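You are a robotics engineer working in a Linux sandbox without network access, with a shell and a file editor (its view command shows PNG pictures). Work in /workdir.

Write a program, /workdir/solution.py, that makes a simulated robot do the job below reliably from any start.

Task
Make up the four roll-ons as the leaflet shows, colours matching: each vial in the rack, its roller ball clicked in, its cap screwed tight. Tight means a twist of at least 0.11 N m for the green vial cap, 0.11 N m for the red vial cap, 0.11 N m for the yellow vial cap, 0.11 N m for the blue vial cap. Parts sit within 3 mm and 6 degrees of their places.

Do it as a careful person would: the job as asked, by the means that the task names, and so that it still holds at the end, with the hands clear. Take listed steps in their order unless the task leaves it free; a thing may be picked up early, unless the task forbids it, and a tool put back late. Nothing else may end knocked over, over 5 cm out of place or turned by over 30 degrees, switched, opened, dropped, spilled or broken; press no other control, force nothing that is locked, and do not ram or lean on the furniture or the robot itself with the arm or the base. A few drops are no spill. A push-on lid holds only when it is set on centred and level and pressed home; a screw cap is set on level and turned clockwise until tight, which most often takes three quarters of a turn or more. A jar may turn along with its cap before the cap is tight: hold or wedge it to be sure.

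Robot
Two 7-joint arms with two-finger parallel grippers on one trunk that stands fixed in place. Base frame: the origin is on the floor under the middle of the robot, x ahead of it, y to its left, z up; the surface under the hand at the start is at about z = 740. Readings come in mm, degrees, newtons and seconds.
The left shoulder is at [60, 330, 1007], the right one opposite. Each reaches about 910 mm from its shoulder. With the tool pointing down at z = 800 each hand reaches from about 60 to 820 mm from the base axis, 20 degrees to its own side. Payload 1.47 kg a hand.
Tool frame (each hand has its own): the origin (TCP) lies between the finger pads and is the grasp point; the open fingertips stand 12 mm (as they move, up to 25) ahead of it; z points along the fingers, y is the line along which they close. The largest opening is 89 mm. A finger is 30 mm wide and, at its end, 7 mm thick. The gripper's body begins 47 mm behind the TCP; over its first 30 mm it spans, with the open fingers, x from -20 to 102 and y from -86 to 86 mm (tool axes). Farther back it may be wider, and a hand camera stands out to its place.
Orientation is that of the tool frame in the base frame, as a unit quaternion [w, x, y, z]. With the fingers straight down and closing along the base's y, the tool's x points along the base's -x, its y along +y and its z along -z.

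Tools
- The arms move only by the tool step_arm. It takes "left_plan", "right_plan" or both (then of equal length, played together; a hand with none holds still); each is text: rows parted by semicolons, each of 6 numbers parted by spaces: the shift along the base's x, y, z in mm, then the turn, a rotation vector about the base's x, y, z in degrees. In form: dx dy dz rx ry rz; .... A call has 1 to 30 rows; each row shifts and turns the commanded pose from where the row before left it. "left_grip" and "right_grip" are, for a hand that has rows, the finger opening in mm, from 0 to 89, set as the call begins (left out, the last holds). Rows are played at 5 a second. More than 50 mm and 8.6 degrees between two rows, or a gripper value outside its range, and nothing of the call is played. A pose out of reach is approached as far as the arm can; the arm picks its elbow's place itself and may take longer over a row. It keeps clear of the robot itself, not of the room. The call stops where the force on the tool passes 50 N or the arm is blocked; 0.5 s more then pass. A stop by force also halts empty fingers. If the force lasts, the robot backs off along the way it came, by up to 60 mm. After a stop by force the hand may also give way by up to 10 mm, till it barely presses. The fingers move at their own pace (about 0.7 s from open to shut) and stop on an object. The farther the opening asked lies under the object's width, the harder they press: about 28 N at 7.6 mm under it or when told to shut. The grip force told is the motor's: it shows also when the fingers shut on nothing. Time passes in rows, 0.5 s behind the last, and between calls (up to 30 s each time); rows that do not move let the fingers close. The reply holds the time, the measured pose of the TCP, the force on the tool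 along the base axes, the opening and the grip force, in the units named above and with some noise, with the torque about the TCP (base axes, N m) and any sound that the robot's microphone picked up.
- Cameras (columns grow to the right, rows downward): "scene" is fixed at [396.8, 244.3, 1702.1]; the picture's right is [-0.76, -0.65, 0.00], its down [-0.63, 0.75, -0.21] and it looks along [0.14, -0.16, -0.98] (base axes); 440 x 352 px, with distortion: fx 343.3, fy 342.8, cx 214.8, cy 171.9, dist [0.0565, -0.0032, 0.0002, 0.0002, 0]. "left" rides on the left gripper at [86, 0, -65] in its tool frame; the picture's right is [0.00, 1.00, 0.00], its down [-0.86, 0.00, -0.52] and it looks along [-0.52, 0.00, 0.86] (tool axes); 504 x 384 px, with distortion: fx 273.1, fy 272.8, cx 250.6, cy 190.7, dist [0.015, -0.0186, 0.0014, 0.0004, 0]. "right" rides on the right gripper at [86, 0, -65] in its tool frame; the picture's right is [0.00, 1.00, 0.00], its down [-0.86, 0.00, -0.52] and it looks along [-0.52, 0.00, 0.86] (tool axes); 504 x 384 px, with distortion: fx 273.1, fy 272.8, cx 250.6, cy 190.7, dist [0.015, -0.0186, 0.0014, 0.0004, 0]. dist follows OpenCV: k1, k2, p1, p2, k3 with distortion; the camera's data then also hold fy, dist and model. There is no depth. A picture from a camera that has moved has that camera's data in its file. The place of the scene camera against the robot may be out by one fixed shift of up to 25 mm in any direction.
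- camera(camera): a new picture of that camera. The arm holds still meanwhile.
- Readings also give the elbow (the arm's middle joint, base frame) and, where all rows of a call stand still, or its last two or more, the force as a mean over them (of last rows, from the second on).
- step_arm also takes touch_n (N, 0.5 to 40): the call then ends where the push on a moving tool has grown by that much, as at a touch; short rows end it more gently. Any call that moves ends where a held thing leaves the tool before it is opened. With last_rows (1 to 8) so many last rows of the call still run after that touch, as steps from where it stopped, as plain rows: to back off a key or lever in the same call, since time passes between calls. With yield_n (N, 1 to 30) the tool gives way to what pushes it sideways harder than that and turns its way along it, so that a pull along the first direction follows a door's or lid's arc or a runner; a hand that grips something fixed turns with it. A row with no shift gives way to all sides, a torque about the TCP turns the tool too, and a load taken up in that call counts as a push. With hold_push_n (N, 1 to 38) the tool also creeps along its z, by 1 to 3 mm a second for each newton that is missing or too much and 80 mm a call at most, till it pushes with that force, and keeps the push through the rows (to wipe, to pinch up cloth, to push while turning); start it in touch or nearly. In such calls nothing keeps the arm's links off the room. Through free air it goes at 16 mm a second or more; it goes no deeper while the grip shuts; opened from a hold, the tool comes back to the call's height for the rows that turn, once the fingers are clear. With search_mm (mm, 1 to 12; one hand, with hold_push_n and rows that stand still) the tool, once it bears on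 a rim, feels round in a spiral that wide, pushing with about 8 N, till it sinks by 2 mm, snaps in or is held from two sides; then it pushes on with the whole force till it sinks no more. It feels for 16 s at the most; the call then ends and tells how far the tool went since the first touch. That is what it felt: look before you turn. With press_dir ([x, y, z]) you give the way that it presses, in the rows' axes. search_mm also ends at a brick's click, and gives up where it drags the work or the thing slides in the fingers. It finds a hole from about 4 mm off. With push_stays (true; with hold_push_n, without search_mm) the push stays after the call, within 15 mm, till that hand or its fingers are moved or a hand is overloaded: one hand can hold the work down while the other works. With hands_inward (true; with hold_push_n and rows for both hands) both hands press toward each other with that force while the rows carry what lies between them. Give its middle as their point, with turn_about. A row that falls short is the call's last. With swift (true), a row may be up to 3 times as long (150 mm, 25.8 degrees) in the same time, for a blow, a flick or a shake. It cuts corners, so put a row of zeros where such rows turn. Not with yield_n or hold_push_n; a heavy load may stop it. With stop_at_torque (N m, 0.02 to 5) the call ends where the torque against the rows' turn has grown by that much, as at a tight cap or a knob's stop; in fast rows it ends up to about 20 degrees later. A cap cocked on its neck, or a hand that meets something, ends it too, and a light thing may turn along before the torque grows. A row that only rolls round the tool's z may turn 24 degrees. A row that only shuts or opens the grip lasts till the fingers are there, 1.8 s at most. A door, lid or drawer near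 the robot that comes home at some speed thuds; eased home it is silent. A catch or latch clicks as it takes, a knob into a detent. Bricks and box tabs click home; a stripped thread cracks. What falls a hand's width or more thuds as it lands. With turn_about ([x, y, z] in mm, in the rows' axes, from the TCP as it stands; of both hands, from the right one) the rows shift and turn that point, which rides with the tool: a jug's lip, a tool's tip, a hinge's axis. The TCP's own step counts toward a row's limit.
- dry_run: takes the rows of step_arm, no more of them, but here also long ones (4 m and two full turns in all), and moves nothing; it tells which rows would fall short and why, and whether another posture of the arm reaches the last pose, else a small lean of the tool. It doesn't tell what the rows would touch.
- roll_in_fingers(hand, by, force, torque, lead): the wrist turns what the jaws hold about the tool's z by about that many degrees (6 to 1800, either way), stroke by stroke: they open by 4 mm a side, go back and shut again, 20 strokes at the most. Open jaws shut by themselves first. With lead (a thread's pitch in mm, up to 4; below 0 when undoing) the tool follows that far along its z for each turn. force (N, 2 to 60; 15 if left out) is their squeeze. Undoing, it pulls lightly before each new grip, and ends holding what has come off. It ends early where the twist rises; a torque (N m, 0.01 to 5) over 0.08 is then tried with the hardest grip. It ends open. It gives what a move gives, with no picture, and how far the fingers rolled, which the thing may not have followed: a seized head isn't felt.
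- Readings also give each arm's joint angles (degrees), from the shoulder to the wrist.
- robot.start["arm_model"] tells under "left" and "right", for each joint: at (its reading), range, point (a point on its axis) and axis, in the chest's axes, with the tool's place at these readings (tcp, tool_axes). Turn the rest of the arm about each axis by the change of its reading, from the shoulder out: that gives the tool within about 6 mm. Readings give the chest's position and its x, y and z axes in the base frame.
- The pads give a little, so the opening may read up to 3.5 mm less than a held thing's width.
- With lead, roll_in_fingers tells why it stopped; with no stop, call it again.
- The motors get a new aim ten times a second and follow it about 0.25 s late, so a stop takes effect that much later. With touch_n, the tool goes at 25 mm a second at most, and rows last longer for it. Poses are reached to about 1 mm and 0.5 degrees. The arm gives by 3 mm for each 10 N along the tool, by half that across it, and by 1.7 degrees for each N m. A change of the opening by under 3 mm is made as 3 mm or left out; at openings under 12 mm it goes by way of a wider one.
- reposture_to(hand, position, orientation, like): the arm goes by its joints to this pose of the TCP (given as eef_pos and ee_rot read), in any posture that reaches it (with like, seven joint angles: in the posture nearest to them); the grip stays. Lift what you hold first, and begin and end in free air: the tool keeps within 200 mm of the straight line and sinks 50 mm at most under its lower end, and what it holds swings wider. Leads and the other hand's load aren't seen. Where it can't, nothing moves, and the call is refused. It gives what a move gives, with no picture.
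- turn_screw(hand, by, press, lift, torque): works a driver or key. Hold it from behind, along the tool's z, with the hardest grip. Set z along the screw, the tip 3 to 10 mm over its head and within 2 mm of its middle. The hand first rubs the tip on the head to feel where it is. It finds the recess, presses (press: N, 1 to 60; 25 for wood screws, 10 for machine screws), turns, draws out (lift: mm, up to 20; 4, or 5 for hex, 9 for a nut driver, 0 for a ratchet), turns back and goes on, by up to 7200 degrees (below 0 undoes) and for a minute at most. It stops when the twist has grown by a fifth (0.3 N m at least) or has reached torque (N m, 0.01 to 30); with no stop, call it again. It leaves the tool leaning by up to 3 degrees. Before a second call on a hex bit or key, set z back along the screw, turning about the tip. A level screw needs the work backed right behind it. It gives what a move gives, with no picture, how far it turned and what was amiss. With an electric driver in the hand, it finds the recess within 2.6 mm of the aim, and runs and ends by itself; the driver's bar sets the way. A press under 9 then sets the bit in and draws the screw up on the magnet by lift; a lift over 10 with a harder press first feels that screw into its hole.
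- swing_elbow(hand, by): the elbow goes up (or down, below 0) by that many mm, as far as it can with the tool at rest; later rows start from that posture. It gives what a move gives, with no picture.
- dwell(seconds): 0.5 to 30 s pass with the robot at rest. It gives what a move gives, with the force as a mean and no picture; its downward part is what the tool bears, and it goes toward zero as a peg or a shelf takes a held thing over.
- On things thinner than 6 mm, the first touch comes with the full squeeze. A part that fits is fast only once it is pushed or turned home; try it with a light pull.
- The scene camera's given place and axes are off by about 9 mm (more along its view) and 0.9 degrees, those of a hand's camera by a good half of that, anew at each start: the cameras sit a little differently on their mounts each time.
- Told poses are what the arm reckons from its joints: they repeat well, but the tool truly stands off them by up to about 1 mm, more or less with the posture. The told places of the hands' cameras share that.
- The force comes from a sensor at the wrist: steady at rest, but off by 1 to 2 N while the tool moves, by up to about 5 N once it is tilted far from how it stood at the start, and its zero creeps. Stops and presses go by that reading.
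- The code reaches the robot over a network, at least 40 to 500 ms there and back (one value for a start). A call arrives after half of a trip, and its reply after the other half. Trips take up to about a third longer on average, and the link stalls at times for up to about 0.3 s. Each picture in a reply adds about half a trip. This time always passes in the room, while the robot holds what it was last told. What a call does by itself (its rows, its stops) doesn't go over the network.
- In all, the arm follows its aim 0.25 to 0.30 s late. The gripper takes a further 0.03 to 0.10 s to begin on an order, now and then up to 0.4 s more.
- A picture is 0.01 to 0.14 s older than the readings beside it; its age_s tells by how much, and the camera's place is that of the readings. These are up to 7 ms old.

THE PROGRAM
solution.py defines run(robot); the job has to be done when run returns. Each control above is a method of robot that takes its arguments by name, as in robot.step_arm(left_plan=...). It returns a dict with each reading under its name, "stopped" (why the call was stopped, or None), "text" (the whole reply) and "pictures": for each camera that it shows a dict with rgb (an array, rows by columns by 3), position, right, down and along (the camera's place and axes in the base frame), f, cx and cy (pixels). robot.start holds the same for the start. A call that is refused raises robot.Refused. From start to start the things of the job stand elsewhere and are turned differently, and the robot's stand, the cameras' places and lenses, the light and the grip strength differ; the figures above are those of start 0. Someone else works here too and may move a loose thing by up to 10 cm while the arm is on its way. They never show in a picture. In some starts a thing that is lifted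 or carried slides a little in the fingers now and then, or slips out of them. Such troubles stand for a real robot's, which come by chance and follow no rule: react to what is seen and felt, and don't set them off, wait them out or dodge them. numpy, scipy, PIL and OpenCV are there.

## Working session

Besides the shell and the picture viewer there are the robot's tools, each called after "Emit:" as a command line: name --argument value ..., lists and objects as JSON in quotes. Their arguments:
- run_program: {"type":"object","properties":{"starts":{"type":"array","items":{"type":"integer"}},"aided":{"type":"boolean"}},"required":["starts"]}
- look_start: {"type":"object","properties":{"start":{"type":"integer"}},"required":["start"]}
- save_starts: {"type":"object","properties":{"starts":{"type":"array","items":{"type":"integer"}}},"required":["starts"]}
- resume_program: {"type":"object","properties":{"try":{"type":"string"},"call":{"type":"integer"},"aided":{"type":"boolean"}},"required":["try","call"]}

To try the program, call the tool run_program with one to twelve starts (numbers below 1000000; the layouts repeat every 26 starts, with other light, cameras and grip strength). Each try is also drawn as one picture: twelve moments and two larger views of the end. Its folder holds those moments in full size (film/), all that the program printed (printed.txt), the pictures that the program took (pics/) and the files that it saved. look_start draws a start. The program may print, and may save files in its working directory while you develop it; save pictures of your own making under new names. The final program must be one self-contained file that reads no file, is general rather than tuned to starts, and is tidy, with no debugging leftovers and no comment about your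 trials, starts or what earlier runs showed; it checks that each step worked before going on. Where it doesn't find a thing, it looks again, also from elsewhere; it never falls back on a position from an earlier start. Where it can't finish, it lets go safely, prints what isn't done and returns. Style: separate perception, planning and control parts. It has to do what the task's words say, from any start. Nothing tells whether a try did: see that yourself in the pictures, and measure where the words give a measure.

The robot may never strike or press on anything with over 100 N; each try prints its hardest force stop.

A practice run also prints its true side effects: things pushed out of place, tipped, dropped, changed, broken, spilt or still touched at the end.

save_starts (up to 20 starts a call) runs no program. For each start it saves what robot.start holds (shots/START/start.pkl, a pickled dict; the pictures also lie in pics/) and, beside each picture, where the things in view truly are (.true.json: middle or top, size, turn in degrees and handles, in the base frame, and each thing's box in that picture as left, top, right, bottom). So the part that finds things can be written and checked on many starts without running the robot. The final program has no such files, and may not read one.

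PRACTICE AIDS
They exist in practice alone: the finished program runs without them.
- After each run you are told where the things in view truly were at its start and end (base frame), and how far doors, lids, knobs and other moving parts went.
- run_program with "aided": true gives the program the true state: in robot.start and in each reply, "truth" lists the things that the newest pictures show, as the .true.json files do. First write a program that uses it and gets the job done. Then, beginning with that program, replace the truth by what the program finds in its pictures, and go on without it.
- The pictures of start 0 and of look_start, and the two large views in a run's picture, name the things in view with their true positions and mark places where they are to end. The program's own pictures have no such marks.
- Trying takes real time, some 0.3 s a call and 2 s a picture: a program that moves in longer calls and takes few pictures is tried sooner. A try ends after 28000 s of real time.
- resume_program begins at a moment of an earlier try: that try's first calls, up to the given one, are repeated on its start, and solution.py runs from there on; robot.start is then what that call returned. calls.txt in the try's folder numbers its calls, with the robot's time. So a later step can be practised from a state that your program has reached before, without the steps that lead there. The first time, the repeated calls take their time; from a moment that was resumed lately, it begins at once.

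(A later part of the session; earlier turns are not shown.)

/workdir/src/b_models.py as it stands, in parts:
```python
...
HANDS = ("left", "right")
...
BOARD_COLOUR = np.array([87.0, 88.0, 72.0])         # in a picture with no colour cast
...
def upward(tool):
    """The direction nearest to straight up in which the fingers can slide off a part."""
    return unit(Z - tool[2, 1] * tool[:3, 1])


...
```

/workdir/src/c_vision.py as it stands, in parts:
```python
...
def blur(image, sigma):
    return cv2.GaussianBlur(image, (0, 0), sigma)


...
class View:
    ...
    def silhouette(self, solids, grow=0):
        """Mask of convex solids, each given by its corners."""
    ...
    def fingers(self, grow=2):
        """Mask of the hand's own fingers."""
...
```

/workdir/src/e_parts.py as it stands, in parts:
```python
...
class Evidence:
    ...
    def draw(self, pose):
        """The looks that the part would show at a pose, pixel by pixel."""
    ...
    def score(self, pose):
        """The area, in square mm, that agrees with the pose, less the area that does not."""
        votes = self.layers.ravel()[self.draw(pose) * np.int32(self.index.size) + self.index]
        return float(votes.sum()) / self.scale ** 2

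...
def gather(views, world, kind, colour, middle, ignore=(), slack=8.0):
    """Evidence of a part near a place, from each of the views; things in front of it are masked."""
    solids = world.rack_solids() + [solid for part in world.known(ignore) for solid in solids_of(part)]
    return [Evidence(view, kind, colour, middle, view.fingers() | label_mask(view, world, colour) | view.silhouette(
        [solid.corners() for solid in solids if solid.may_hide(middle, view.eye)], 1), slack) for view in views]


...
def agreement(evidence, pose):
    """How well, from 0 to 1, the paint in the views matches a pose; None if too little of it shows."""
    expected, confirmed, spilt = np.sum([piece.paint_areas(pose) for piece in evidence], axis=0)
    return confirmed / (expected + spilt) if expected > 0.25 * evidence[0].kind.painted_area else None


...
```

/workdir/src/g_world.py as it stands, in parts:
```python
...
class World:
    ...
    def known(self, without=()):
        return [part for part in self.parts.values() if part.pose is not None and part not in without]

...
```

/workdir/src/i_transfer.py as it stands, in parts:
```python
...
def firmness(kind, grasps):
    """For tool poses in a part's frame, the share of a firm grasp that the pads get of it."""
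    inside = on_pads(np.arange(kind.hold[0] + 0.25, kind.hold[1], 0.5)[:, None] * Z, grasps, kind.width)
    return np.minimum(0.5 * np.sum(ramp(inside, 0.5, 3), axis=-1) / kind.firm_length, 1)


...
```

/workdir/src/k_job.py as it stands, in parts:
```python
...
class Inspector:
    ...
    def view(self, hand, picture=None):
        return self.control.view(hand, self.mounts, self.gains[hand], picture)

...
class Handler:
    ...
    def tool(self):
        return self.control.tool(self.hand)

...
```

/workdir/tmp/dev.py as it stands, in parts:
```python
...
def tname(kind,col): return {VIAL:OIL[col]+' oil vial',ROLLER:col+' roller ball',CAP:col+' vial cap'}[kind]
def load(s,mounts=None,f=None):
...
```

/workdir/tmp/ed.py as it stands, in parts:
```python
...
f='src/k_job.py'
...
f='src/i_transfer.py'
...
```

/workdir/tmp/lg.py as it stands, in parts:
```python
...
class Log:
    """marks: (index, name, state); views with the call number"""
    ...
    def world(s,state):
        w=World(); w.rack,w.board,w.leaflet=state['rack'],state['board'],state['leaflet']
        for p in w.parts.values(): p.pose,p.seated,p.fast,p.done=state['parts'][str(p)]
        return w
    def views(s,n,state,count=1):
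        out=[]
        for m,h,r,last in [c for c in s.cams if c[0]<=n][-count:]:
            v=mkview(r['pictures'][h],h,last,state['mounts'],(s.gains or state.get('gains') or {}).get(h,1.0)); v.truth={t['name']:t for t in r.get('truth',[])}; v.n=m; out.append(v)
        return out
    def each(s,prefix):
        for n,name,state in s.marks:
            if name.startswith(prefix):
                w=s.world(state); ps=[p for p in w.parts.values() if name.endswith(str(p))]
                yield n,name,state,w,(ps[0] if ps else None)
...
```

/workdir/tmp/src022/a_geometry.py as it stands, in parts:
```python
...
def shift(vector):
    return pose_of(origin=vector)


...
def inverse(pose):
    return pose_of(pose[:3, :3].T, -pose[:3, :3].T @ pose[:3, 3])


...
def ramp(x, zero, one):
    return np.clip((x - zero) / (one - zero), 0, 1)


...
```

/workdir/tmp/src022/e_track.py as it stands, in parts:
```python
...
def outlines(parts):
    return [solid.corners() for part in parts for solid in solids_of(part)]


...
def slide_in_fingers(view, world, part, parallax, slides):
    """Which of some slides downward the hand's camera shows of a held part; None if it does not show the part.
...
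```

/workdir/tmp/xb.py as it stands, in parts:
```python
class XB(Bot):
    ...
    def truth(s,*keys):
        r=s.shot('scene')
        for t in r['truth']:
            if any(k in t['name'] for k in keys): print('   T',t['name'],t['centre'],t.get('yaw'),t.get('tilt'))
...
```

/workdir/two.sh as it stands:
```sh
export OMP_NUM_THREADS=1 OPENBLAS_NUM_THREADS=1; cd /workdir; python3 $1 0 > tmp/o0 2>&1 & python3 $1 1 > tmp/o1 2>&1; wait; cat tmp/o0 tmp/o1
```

View /workdir/tmp/a.png

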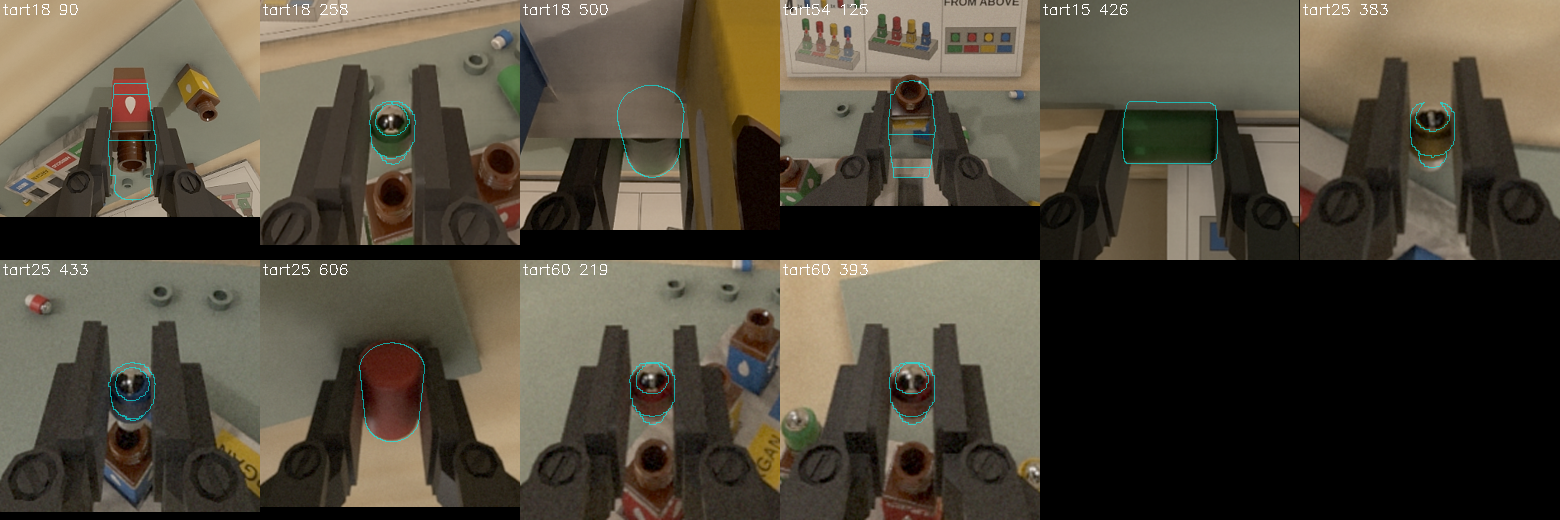

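```bash
cd /workdir && cat > tmp/sl2.py <<'E'
exec(open('/workdir/tmp/lg.py').read())
WB={(o[0],o[1]):BOARD_COLOUR/o[2] for f in (0,1) for o in pickle.load(open(f'tmp/wb{f}.pkl','rb'))}
runs=sorted(r for a in ('022_*','023_*') for r in glob.glob('runs/'+a) if glob.glob(r+'/log.pkl'))
rows=[]
def curves(view, world, part, parallax, slides):
    piece = gather([view], world, part.kind, part.colour, part.middle, [part], slack=25)[0]
    steps = ramp(np.linalg.norm(np.gradient(np.log(blur(view.rgb, 0.8) + 8), axis=0), axis=2), 0, 0.22)
    others=view.silhouette(outlines(world.known([part])),2)
    steps, clear, clear2 = (cv2.resize(np.float32(image[piece.window]), piece.shape[::-1]) for image in (steps, ~view.fingers(4), ~(view.fingers(4)|others)))
    poses = [shift(view.tool[:3, :3] @ parallax - slide * upward(view.tool)) @ part.pose for slide in slides]
    out=[]
    for pose in poses:
        e=(np.diff(piece.draw(pose).reshape(piece.shape), axis=0) != 0); s=steps[1:]+steps[:-1]
        a=e&(clear[1:]>.5); b=e&(clear2[1:]>.5)
        out.append((s[a].sum(),a.sum(),s[b].sum(),b.sum(),piece.score(pose),agreement([piece],pose) or 0,firmness(part.kind,inverse(pose)@view.tool)))
    return np.array(out)
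for run in runs[int(sys.argv[1])::2]:
    L=Log(run[5:]); L.gains={h:WB[run[5:],h] for h in HANDS}; prev=''
    for n,name,state,w,p in L.each(''):
        if name.startswith('slide_in_fingers'):
            v=L.views(n,state,1)[0]; t=v.truth.get(tname(p.kind,p.colour))
            if prev.startswith('lower'):
                s=slide_in_fingers(v,w,p,np.zeros(3),np.arange(-4,4.1,.5)); par=-(s or 0)*upward(v.tool)@v.tool[:3,:3]
            elif t is not None:
                d=np.array(t['centre'])-p.middle
                rows.append((run[5:],n,str(p),-d@upward(v.tool),d@v.tool[:3,:3],curves(v,w,p,par,np.arange(-2,30.1,.5))))
        prev=name
pickle.dump(rows,open(f'tmp/slc{sys.argv[1]}.pkl','wb'))
E
sh two.sh tmp/sl2.py; cat > tmp/q.py <<'E'
import pickle,numpy as np
np.set_printoptions(precision=1,suppress=True,linewidth=200)
R=pickle.load(open('tmp/slc0.pkl','rb'))+pickle.load(open('tmp/slc1.pkl','rb')); S=np.arange(-2,30.1,.5)
def run(nm,f):
    bad=[];E=[]
    for r in R:
        c=r[5]; sh=f(c); b=np.argmax(sh+c[:,4]/1400-0.015*np.minimum(abs(S),10)); shown=sh[b]>.45 or c[b,5]>.3
        E.append(S[b]-r[3])
        if not shown or abs(S[b]-r[3])>3.5: bad.append(f"{r[0][9:]}/{r[1]} {r[2].split()[1]} {S[b] if shown else None}/{r[3]:.0f}")
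    print(nm,len(R),'p90 %.1f'%np.percentile(np.abs(E),90),bad)
run('old',lambda c:c[:,0]/(2*c[:,1]+1))
run('mask',lambda c:c[:,2]/(2*c[:,3]+1))
run('mask, hidden=.35',lambda c:(c[:,2]+.7*(c[:,1]-c[:,3]))/(2*c[:,1]+1))
run('half',lambda c:(c[:,2]+.5*(c[:,0]-c[:,2]))/(2*c[:,1]+1))
print([(r[0][9:],r[2].split()[1],round(r[3])) for r in R if r[3]>2.5])
E
python3 tmp/q.py
```

```text
old 594 p90 1.8 ['18/90 vial 19.5/16', '18/258 roller 13.5/1', '54/125 vial 28.5/-1', '25/383 roller 0.0/-4', '25/433 roller 4.0/-2', '60/219 roller 15.0/-1', '60/393 roller 16.0/1']
mask 594 p90 1.9 ['18/90 vial 19.5/16', '18/258 roller 13.5/1', '49/130 vial 1.0/-3', '49/280 roller None/-1', '54/125 vial 28.5/-1', '61/291 roller 5.0/-1', '25/383 roller 0.0/-4', '25/433 roller 3.5/-2', '50/340 roller 22.5/1', '60/219 roller 14.0/-1', '60/393 roller 15.0/1']
mask, hidden=.35 594 p90 1.8 ['18/90 vial 19.5/16', '49/130 vial 1.0/-3', '49/280 roller None/-1', '54/125 vial 28.5/-1', '57/327 roller None/-1', '59/191 roller None/0', '61/291 roller None/-1', '25/383 roller 0.0/-4', '50/340 roller None/1', '56/356 roller 5.5/-0']
half 594 p90 1.8 ['18/90 vial 19.5/16', '49/280 roller None/-1', '54/125 vial 28.5/-1', '61/291 roller None/-1', '17/185 roller None/-2', '25/383 roller 0.0/-4', '25/433 roller 3.5/-2', '50/340 roller None/1']
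[('18', 'vial', 16), ('18', 'vial', 3), ('22', 'vial', 3), ('58', 'roller', 3)]
```

```bash
cd /workdir && wc -l src/*.py && cat src/e_track.py && cat tmp/q.py
```

```text
   110 src/a_geometry.py
   167 src/b_models.py
   132 src/c_vision.py
   199 src/d_fixtures.py
   279 src/e_parts.py
   130 src/e_track.py
   118 src/f_arm.py
   129 src/g_world.py
   155 src/h_motion.py
   318 src/i_transfer.py
   106 src/j_control.py
   535 src/k_job.py
  2378 total


# ======================================================================================
# Perception: keeping track of what is known
# ======================================================================================

TINTS = {"green": (-1, 2, -1), "red": (2, -1, -1), "yellow": (1, 1, -2), "blue": (-1, -1, 2)}


def outlines(parts):
    return [solid.corners() for part in parts for solid in solids_of(part)]


def labels_match(views, world):
    """Whether the edges of the rack's labels, as far as they can be seen, are where they are thought to be."""
    hits = []
    for view in views:
        hidden = view.fingers(4) | view.silhouette(outlines(world.known()), 3)
        tints = np.log(blur(view.rgb, 1.0) + 4)
        for label in LABELS:
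            inner, outer = (view.project(apply(world.rack, label.points + step * label.outward)) for step in (-2.5, 2.5))
            shown = view.contains(inner) & view.contains(outer) & ~look_up(hidden, inner) & ~look_up(hidden, outer)
            hits += list((sample(tints, inner) - sample(tints, outer))[shown] @ TINTS[label.tone] > 0.15)
    return len(hits) < 25 or np.mean(hits) > 0.45


def track_rack(views, world):
    """Fits the rack anew, also where it has been moved; tells whether that worked."""
    guesses = [guess for guess in (world.rack, find_rack(views, world.board)) if guess is not None]
    pose, agreeing = max((fit_fixture(views, RACK, guess, (12, 8, 5, 3, 2, 2), outlines(world.known()))
                          for guess in guesses), key=lambda found: found[1])
    if agreeing < 50 * len(views):
        return False
    world.move_rack(pose)
    return labels_match(views, world)


def fit_roll_on(views, world, colour, top, proud=0.0):
    """How a roll-on that is made up so far leans in its pocket: the evidence and the vial's pose."""
    stack = world.stack(colour)
    foot = world.seat(stack[0])
    evidence = gather(views, world, roll_on(top, proud), colour, apply(foot, 55 * Z), stack)
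    return evidence, fit(evidence, foot, [], 1.5 * foot[:3, :2].T, foot[:3, 3], stiffness=6.0)


def track_roll_on(views, world, colour):
    """Fits a roll-on anew; tells by how much its top part stands too high, or None if it is not there."""
    stack = world.stack(colour)
    top = stack[-1]
    proud = 0.0 if top.fast else top.kind.proud
    evidence, pose = fit_roll_on(views, world, colour, top.kind, proud)
    if angle_between(pose[:3, 2], world.rack[:3, 2]) > 8:
        return None
    if len(stack) > 1:
        if total_score(evidence, pose) < total_score(*fit_roll_on(views, world, colour, stack[-2].kind)):
            return None
    elif (agreement(evidence, pose) or 1) < 0.4:
        return None
    for part in stack:
        part.pose = pose @ shift((part.kind.seat_height + proud * (part is top)) * Z)
    if top.kind is VIAL:
        return (fit(evidence, pose, [3 * pose[:3, 2]], 1.5 * pose[:3, :2].T)[:3, 3] - pose[:3, 3]) @ pose[:3, 2]
    heights = np.arange(-3.0, 10.0, 1.5)
    scores = [total_score(*fit_roll_on(views, world, colour, top.kind, proud + height)) for height in heights]
    return heights[np.argmax(scores)]


def track_part(views, world, part):
    """Fits a loose part anew; tells how sure its way round is, or None if it is not there."""
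    evidence = gather(views, world, part.kind, part.colour, part.middle, [part], slack=12)
    pose, cue = refine(evidence, part.pose, world)
    if (agreement(evidence, pose) or 1) < 0.8:      # it may have tumbled
        other = identify(views, world, part.colour, apply(pose, part.kind.painted_middle * Z), [part.kind], [part])
        if other is not None and total_score(evidence, other.pose) > total_score(evidence, pose):
            pose, cue = refine(evidence, other.pose, world)
    matches = [match for piece in evidence for match in [agreement([piece], pose)] if match is not None]
    if not matches and len(views) < 3:
        return 0.0
    if not matches or min(matches) < 0.3 or np.mean(matches) < 0.5:
        return None
    part.pose = pose
    return cue


def track_neighbours(views, world, part):
    """Fits the loose parts near a part anew, and takes note of any that have gone from their places."""
    for other in world.known([part]):
        telling = [] if other.seated else telling_views(views, world, other.middle)
        if len(telling) < 2:
            continue
        evidence = gather(telling, world, other.kind, other.colour, other.middle, [other])
        match = agreement(evidence, other.pose)
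        if match is not None and match < 0.15:
            other.lose()
        elif match is not None and distance(other.middle, part.middle) < 90:
            pose = refine(evidence, other.pose, world)[0]
            if (agreement(evidence, pose) or 0) > match:
                other.pose = pose


def glance_at(view, world, part):
    """Where one view shows a part that lies as it was known to, but for a slide; None if it is not there."""
    evidence = gather([view], world, part.kind, part.colour, part.middle, [part])
    spins = [4 * Z] * int(part.kind is VIAL)
    pose = fit(evidence, part.pose, [1.5 * X, 1.5 * Y], spins, stiffness=4.0)
    match = agreement(evidence, pose)
    if match is None:
        return part.pose
    return pose if match > 0.45 and distance(pose[:3, 3], part.pose[:3, 3]) < 6 else None


def slide_in_fingers(view, world, part, parallax, slides):
    """Which of some slides downward the hand's camera shows of a held part; None if it does not show the part.

    Paint looks black between the fingers, so this goes mainly by the part's edges. The parallax
    is by how much, in the tool's axes, the camera shows the part beside its true place.
    """
    piece = gather([view], world, part.kind, part.colour, part.middle, [part], slack=25)[0]
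    steps = ramp(np.linalg.norm(np.gradient(np.log(blur(view.rgb, 0.8) + 8), axis=0), axis=2), 0, 0.22)
    steps, clear = (cv2.resize(np.float32(image[piece.window]), piece.shape[::-1]) for image in (steps, ~view.fingers(4)))
    poses = [shift(view.tool[:3, :3] @ parallax - slide * upward(view.tool)) @ part.pose for slide in slides]

    def sharpness(pose):
        edge = (np.diff(piece.draw(pose).reshape(piece.shape), axis=0) != 0) & (clear[1:] > 0.5)
        return np.sum((steps[1:] + steps[:-1])[edge]) / (2 * edge.sum() + 1)

    best = np.argmax([sharpness(pose) + piece.score(pose) / 1400 - 0.015 * min(abs(slide), 10)
                      for slide, pose in zip(slides, poses)])
    shown = sharpness(poses[best]) > 0.45 or (agreement([piece], poses[best]) or 0) > 0.3
    return slides[best] if shown else None
import pickle,numpy as np
np.set_printoptions(precision=1,suppress=True,linewidth=200)
R=pickle.load(open('tmp/slc0.pkl','rb'))+pickle.load(open('tmp/slc1.pkl','rb')); S=np.arange(-2,30.1,.5)
def run(nm,f):
    bad=[];E=[]
    for r in R:
        c=r[5]; sh=f(c); b=np.argmax(sh+c[:,4]/1400-0.015*np.minimum(abs(S),10)); shown=sh[b]>.45 or c[b,5]>.3
        E.append(S[b]-r[3])
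        if not shown or abs(S[b]-r[3])>3.5: bad.append(f"{r[0][9:]}/{r[1]} {r[2].split()[1]} {S[b] if shown else None}/{r[3]:.0f}")
    print(nm,len(R),'p90 %.1f'%np.percentile(np.abs(E),90),bad)
run('old',lambda c:c[:,0]/(2*c[:,1]+1))
run('mask',lambda c:c[:,2]/(2*c[:,3]+1))
run('mask, hidden=.35',lambda c:(c[:,2]+.7*(c[:,1]-c[:,3]))/(2*c[:,1]+1))
run('half',lambda c:(c[:,2]+.5*(c[:,0]-c[:,2]))/(2*c[:,1]+1))
print([(r[0][9:],r[2].split()[1],round(r[3])) for r in R if r[3]>2.5])
```

```bash
cd /workdir; cat xb.sh build.sh; cat tmp/sl.py
```

```text
cd /workdir; cat src/*.py tmp/logwrap.py tmp/x.py > solution.py
#!/bin/bash
# build.sh [extra files...]: concatenates src into solution.py
cd /workdir; cat src/*.py "$@" > solution.py; python3 -m py_compile solution.py
exec(open('/workdir/tmp/lg.py').read())
import re
runs=sorted(r for a in sys.argv[2:] for r in glob.glob('runs/'+a) if glob.glob(r+'/log.pkl'))
ims=[]
for run in runs[int(sys.argv[1])::2]:
    L=Log(run[5:]); tr=[l for l in open(run+'/trace.txt') if 'slide_in_fingers(' in l]
    for (n,name,state,w,p),l in zip(L.each('slide_in_fingers'),tr):
        v=L.views(n,state,1)[0]; t=v.truth.get(tname(p.kind,p.colour)); got=l.split('->')[1].strip()
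        if t is None: print(run[5:],n,p,got,'no truth'); continue
        d=np.array(t['centre'])-p.middle; true=-d@upward(v.tool)
        if got=='None' or abs(float(got)-true)>3.5 or np.linalg.norm(d)>4.5:
            print(run[5:],n,p,'got',got,'true %.1f'%true,'tool axes',d@v.tool[:3,:3],'tilt',t['tilt'],'toolz %.1f'%v.tool[2,2])
            if got=='None' or abs(float(got)-true)>3.5:
                e=gather([v],w,p.kind,p.colour,p.middle,[p],slack=25)[0]; im=overlay(e,p.pose,260); cv2.putText(im,run[10:]+' %d'%n,(2,14),0,.5,(255,255,255)); ims.append(im)
pickle.dump(ims,open(f'tmp/sl{sys.argv[1]}.pkl','wb'))
```

```bash
cd /workdir && cat src/a_geometry.py src/b_models.py src/c_vision.py
```

```text
"""Makes up the four roll-ons: vials into the rack, roller balls clicked in, caps screwed tight.

Lengths are in mm, angles in degrees, forces in N. A pose is a 4 x 4 matrix, in the robot's base
frame unless its name says otherwise. A part's frame has its origin in the middle of its lower end
(as it stands in the finished roll-on) and its z along its axis.
"""
import contextlib
import functools
import itertools
from dataclasses import dataclass, replace

import cv2
import numpy as np
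from scipy.ndimage import map_coordinates
from scipy.optimize import minimize
from scipy.spatial.transform import Rotation


# ======================================================================================
# Geometry
# ======================================================================================

X, Y, Z = np.eye(3)


def unit(v):
    v = np.asarray(v, float)
    return v / np.maximum(np.linalg.norm(v, axis=-1, keepdims=True), 1e-12)


def pose_of(axes=None, origin=(0, 0, 0)):
    pose = np.eye(4)
    if axes is not None:
        pose[:3, :3] = axes
    pose[:3, 3] = origin
    return pose


def shift(vector):
    return pose_of(origin=vector)


def turn(rotation_vector, about=(0, 0, 0)):
    axes = cv2.Rodrigues(np.radians(np.asarray(rotation_vector, float)))[0]
    return pose_of(axes, about - axes @ about)


def twist(values):
    """Pose from a shift and a rotation vector, six numbers in all."""
    return shift(values[:3]) @ turn(values[3:6])


def inverse(pose):
    return pose_of(pose[:3, :3].T, -pose[:3, :3].T @ pose[:3, 3])


def apply(pose, points):
    return np.asarray(points, float) @ pose[:3, :3].T + pose[:3, 3]


def apply_each(poses, points):
    """The points as each of several poses places them."""
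    poses = np.asarray(poses)
    return points @ np.swapaxes(poses[..., :3, :3], -1, -2) + poses[..., None, :3, 3]


def rotation_between(start, end):
    """Rotation vector, in the base axes, that turns one pose's axes into another's."""
    return Rotation.from_matrix(end[:3, :3] @ start[:3, :3].T).as_rotvec(degrees=True)


def angle_between(a, b):
    return np.degrees(np.arccos(np.clip(np.sum(unit(a) * unit(b), axis=-1), -1, 1)))


def distance(a, b):
    return float(np.linalg.norm(np.asarray(a) - b))


def heading_of(vector):
    return np.degrees(np.arctan2(vector[1], vector[0]))


def level(heading):
    return np.array([np.cos(np.radians(heading)), np.sin(np.radians(heading)), 0.0])


def frame(z_axis, y_hint, origin=(0, 0, 0)):
    z_axis = unit(z_axis)
    x_axis = unit(np.cross(y_hint, z_axis))
    return pose_of(np.column_stack([x_axis, np.cross(z_axis, x_axis), z_axis]), origin)


def hand_pose(origin, yaw=0.0, pitch=0.0):
    """Tool pointing down; yaw 0 has the camera toward the robot, a positive pitch raises it."""
    return shift(origin) @ turn(yaw * Z) @ turn((180 + pitch) * Y)


def ramp(x, zero, one):
    return np.clip((x - zero) / (one - zero), 0, 1)


def wrap(angles):
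    return (angles + 180) % 360 - 180


def between(start, end, share):
    """The pose that lies this share of the way along a straight move."""
    return (shift(share * (end[:3, 3] - start[:3, 3]))
            @ turn(share * rotation_between(start, end), start[:3, 3]) @ start)


# ======================================================================================
# What is known of the kit and of the gripper
# ======================================================================================

HANDS = ("left", "right")
COLOURS = ("green", "red", "yellow", "blue")        # in the order of the rack's pockets

TABLE_Z = 740.0
BOARD_SIZE = np.array([260.0, 580.0, 8.0])          # its frame lies in the middle of its top
BOARD_Z = TABLE_Z + BOARD_SIZE[2]
BOARD_COLOUR = np.array([87.0, 88.0, 72.0])         # in a picture with no colour cast
SOCKETS = [(85.0, y, 5.0) for y in (-75.0, -25.0, 25.0, 75.0)]      # low rings on the board
LEAFLET_WIDTH, LEAFLET_SLOPE, LEAFLET_LEAN = 420.0, 297.0, 27.0     # frame: middle of its foot
RACK_SIZE = np.array([210.0, 80.0, 34.0])           # its frame lies in the middle of its top
POCKET_X = dict(zip(COLOURS, (-75.0, -25.0, 25.0, 75.0)))
POCKET_Y, POCKET_DEPTH = 10.0, 23.0
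LABEL_Y, LABEL_SIZE = -24.0, (44.0, 22.0)

PAINT, GLASS, WHITE, PLAIN = 1, 2, 3, 0             # what a surface of a part looks like


@dataclass(frozen=True)
class Segment:
    """A slice of a part along its axis: round, or square with the radius as half its side."""
    low: float
    high: float
    radius: float
    look: int
    square: bool = False
    top_radius: float = None

    def outline(self):
        angles = np.radians(np.arange(45, 405, 90 if self.square else 15))
        ring = np.column_stack([np.cos(angles), np.sin(angles)]) * (2 ** 0.5 if self.square else 1)
        ends = ((self.radius, self.low), (self.top_radius or self.radius, self.high))
        return np.vstack([np.column_stack([r * ring, np.full(len(ring), z)]) for r, z in ends])


@dataclass(frozen=True)
class Kind:
    name: str
    length: float
    radius: float
    painted_middle: float
    seat_height: float      # of its lower end above the vial's foot, when it is home
    segments: tuple
    hold: tuple = None      # the stretch of its axis that the pads can hold
    lowest_pad: float = 0   # how far down a pad may reach if the part is to go home in that grasp
    firm_length: float = 0  # so much of the stretch between the pads makes a firm grasp
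    entry: float = 0        # how far above home it meets the rack or what it goes onto
    proud: float = 0        # how far above home it rests until it is clicked in or screwed down
    guided: float = 0       # from so far above that rest on, nothing is in its way any more
    caught: float = 0       # from so far above that rest on, it is better left there than pulled out

    @property
    def width(self):
        return 2 * self.radius

    @property
    def square(self):
        return self.segments[0].square

    @property
    def painted_area(self):
        return sum(2 * s.radius * (s.high - s.low) for s in self.segments if s.look == PAINT)

    @property
    def bulk(self):
        """Low end, high end, radius and squareness of each stretch of one thickness."""
        groups = itertools.groupby(self.segments, lambda segment: (segment.radius, segment.square))
        return [(same[0].low, same[-1].high, *shape) for shape, group in groups for same in [list(group)]]

    @property
    def spheres(self):
        """Spheres along the axis that fill the part: rows of x, y, z and radius."""
        heights = np.linspace(self.radius, self.length - self.radius, 5)
        return np.array([(0, 0, z, self.radius) for z in heights])


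VIAL = Kind(
    "vial", length=72.0, radius=12.0, painted_middle=33.5, seat_height=0.0,
    segments=(Segment(0, 14, 12, GLASS, True), Segment(14, 53, 12, PAINT, True),
              Segment(53, 57, 12, GLASS, True), Segment(57, 72, 8.5, GLASS)),
    hold=(0, 57), lowest_pad=30.0, firm_length=20.0, entry=POCKET_DEPTH, guided=14.0, caught=14.0)
ROLLER = Kind(
    "roller ball", length=24.0, radius=7.5, painted_middle=14.0, seat_height=63.5,
    segments=(Segment(0, 9, 5, WHITE), Segment(9, 19, 7.5, PAINT), Segment(19, 23.5, 5.5, PLAIN, top_radius=3.5)),
    hold=(9, 19), lowest_pad=11.5, firm_length=6.0, entry=8.5, proud=1.0, guided=3.5, caught=4.5)
CAP = Kind(
    "cap", length=35.0, radius=12.0, painted_middle=17.5, seat_height=58.0,
    segments=(Segment(0, 33, 12, PAINT), Segment(33, 35, 12, PAINT, top_radius=10.5)),
    hold=(0, 33), lowest_pad=5.0, firm_length=22.0, entry=29.5, proud=5.0, guided=4.0, caught=13.0)
KINDS = (VIAL, ROLLER, CAP)
THREAD_LEAD = 2.5


@functools.cache
def roll_on(top, proud=0.0):
    """What shows above the rack of a roll-on that is made up as far as one kind of part."""
    height = top.seat_height + proud
    bare = height if top is CAP else VIAL.length
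    segments = [replace(s, low=max(s.low, POCKET_DEPTH), high=min(s.high, bare))
                for s in VIAL.segments if s.high > POCKET_DEPTH]
    segments += [replace(s, low=s.low + height, high=s.high + height)
                 for s in top.segments if top is not VIAL and s.look != WHITE]
    return Kind("roll-on", VIAL.length, VIAL.radius, 55.0, 0.0, tuple(segments))


OPEN = 89.0
PAD_HALF_WIDTH = 15.0
CAMERA_MOUNT = frame((-0.5173, 0, 0.8558), (-0.8558, 0, -0.5173), (86.26, 0, -64.65))


def fingertip(gap):
    """How far the fingertips stand ahead of the TCP at this opening."""
    return float(np.interp(gap, (0, 15, 24, 30, 40, 55, 70, 89),
                           (24.6, 25.5, 25.4, 25.1, 24.3, 22.4, 19.1, 12.6)))


def upward(tool):
    """The direction nearest to straight up in which the fingers can slide off a part."""
    return unit(Z - tool[2, 1] * tool[:3, 1])


@functools.cache
def gripper_spheres(gap, coarse=False):
    """Spheres that cover the gripper at an opening: rows of x, y, z and radius, in its frame."""
    tip, half = fingertip(gap), gap / 2
    knuckle = np.array([0, half + 10, tip - 50, 18])
    joint = np.array([0, np.interp(gap, (0, 24, 50, 89), (38, 50, 61, 73)),
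                      np.interp(gap, (0, 24, 50, 89), (-43, -47, -52, -68)), 20])
    side = [knuckle, joint, (knuckle + joint) / 2, (0, 12, -71, 27), (0, 36, -71, 27),
            (0, 14, -100, 33), (0, 28, -100, 33), (0, 14, -130, 40), (-46, 15, -102, 26)]
    if coarse:
        side += [(x, half + 4, tip - back, 10) for x in (-8, 8) for back in (8, 26)]
    else:
        side += [(x, half + 3.5, tip - back, 3.5) for x in np.linspace(-12.5, 12.5, 7)
                 for back in (3.5, 7.5, 12, 18, 25, 33)]
        side += [(x, half + 7, tip - back, 6.5) for x in (-5, 5) for back in (16, 23, 30, 37)]
    side = np.array(side, float)
    return np.vstack([side, side * (1, -1, 1, 1), (93, 0, -83, 32), (55, 0, -105, 18)])


@dataclass(eq=False)
class Part:
    kind: Kind
    colour: str
    pose: np.ndarray = None         # None while it is not known
    seated: bool = False            # in its pocket or on its vial
    fast: bool = False              # heard to click in or felt to get tight
    done: bool = False              # seen to be in its place
    failed: tuple = ()              # tool poses at which it could not be grasped
    turned: float = 0.0             # how far a cap has been screwed on
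    last_seen: np.ndarray = None    # where its middle was before it went missing

    def __str__(self):
        return f"{self.colour} {self.kind.name}"

    @property
    def middle(self):
        return apply(self.pose, self.kind.length / 2 * Z)

    def lose(self):
        self.last_seen, self.pose, self.failed = self.middle, None, ()
        self.seated = self.done = False


# ======================================================================================
# Perception: pictures
# ======================================================================================

def blur(image, sigma):
    return cv2.GaussianBlur(image, (0, 0), sigma)


def disc(radius):
    return cv2.getStructuringElement(cv2.MORPH_ELLIPSE, (2 * int(radius) + 1,) * 2)


def sample(image, pixels):
    """Bilinear values of an image at (column, row) places; channels, if any, come last."""
    where = [pixels[..., 1], pixels[..., 0]]
    if image.ndim == 2:
        return map_coordinates(image, where, order=1, mode="nearest")
    return np.stack([sample(image[..., c], pixels) for c in range(image.shape[2])], axis=-1)


def classify(rgb):
    """Masks of the four paints, of amber glass and of dark things."""
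    hue, saturation, value = cv2.split(cv2.cvtColor(blur(rgb, 0.6) / 255, cv2.COLOR_RGB2HSV))
    hue = (hue + 60) % 360 - 60

    def band(low, high, least_saturation, least_value=0.08):
        return (hue > low) & (hue < high) & (saturation > least_saturation) & (value > least_value)

    return {"green": band(76, 130, 0.36), "red": band(-20, 13, 0.52),
            "yellow": band(31, 52, 0.68, 0.12), "blue": band(190, 245, 0.22),
            "glass": band(13, 27, 0.55, 0.04), "dark": (value < 0.2) & (saturation < 0.6)}


def matte(rgb, mask):
    """A mask with its boundary made exact, by unmixing the colours on its two sides."""
    square = np.ones((3, 3), np.uint8)
    mask = mask.astype(np.uint8)
    inside = np.maximum(cv2.erode(mask, square), 0.02 * mask).astype(np.float32)
    outside = 1 - cv2.dilate(mask, square).astype(np.float32)
    front, back = (blur(rgb * w[..., None], 1.3) / (blur(w, 1.3)[..., None] + 1e-6)
                   for w in (inside, outside))
    contrast = front - back
    share = np.sum((rgb - back) * contrast, axis=2) / (np.sum(contrast ** 2, axis=2) + 1e-3)
    return np.where(inside == 1, 1, np.where(outside == 1, 0, np.clip(share, 0, 1)))


class View:
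    """A hand camera's picture, with the tool's pose and opening when it was taken."""

    def __init__(self, picture, hand, tool, gap, mounts, gains=1.0):
        self.raw = picture["rgb"]
        self.size = np.array(self.raw.shape[1::-1])
        self.focal = np.array([picture["f"], picture.get("fy", picture["f"])])
        self.centre = np.array([picture["cx"], picture["cy"]])
        self.distortion = np.array(picture.get("dist", np.zeros(5)), float)
        self.hand, self.tool, self.gap, self.mounts = hand, tool, gap, mounts
        self.develop(gains)

    def develop(self, gains):
        self.rgb = np.float32(self.raw * gains)
        self.masks = classify(self.rgb)
        self.painted = np.any([self.masks[colour] for colour in COLOURS], axis=0)

    @property
    def camera(self):
        return self.tool @ self.mounts[self.hand]

    @property
    def eye(self):
        return self.camera[:3, 3]

    def project(self, points, camera=None):
        camera = self.camera if camera is None else camera
        local = (np.asarray(points, float) - camera[:3, 3]) @ camera[:3, :3]
        xy = np.clip(local[..., :2] / np.maximum(local[..., 2:], 1.0), -1.6, 1.6)
        x, y = xy[..., 0], xy[..., 1]
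        k1, k2, p1, p2, k3 = self.distortion
        r2 = x * x + y * y
        bent = xy * (1 + r2 * (k1 + r2 * (k2 + r2 * k3)))[..., None]
        bent[..., 0] += 2 * p1 * x * y + p2 * (r2 + 2 * x * x)
        bent[..., 1] += 2 * p2 * x * y + p1 * (r2 + 2 * y * y)
        return bent * self.focal + self.centre

    def rays(self, pixels):
        plain = (np.asarray(pixels, float).reshape(-1, 1, 2) - self.centre) / self.focal
        xy = cv2.undistortPoints(plain, np.eye(3), self.distortion)[:, 0] if len(plain) else np.zeros((0, 2))
        return unit(np.column_stack([xy, np.ones(len(xy))]) @ self.camera[:3, :3].T)

    def on_plane(self, pixels, height):
        rays = self.rays(pixels)
        return self.eye + rays * ((height - self.eye[2]) / np.minimum(rays[:, 2:], -1e-3))

    def blobs(self, colour, least_area, within=True):
        """The middle pixel of each patch of one paint."""
        mask = cv2.morphologyEx(np.uint8(self.masks[colour] & within), cv2.MORPH_CLOSE, np.ones((3, 3)))
        _, _, stats, middles = cv2.connectedComponentsWithStats(mask)
        return middles[1:][stats[1:, cv2.CC_STAT_AREA] >= least_area]

    def tone(self, name):
        """A picture that is high on the named surface and low on what surrounds it."""
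        if name in COLOURS:
            return blur(np.float32(cv2.morphologyEx(
                np.uint8(self.masks[name]), cv2.MORPH_CLOSE, np.ones((3, 3)))), 1.0)
        red, green, blue = cv2.split(np.log(blur(self.rgb, 1.0) + 4))
        return 5 * (green - red) if name == "board" else 3 * (blue - red)

    def scale_at(self, point):
        """Pixels for each mm at a point."""
        return self.focal[0] / max((point - self.eye) @ self.camera[:3, 2], 1.0)

    def contains(self, pixels, border=3):
        return np.all((pixels > border) & (pixels < self.size - 1 - border), axis=-1)

    def silhouette(self, solids, grow=0):
        """Mask of convex solids, each given by its corners."""
        mask = np.zeros(self.rgb.shape[:2], np.uint8)
        for corners in solids:
            if np.min((corners - self.eye) @ self.camera[:3, 2]) > 5:
                hull = cv2.convexHull(np.int32(self.project(corners) * 16))
                cv2.fillConvexPoly(mask, hull, 1, shift=4)
        return cv2.dilate(mask, np.ones((2 * grow + 1,) * 2, np.uint8)).astype(bool)

    def fingers(self, grow=2):
        """Mask of the hand's own fingers."""
        blocks = ((16, 0, 7.5, 0, 42), (11, 0, 14, 8, 42), (15, 0, 24, 38, 62))
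        return self.silhouette([
            apply(self.tool, list(itertools.product(
                (-half, half), side * (self.gap / 2 + np.array([inner, outer])),
                fingertip(self.gap) - np.array([front, back]))))
            for side in (-1, 1) for half, inner, outer, front, back in blocks], grow)
```

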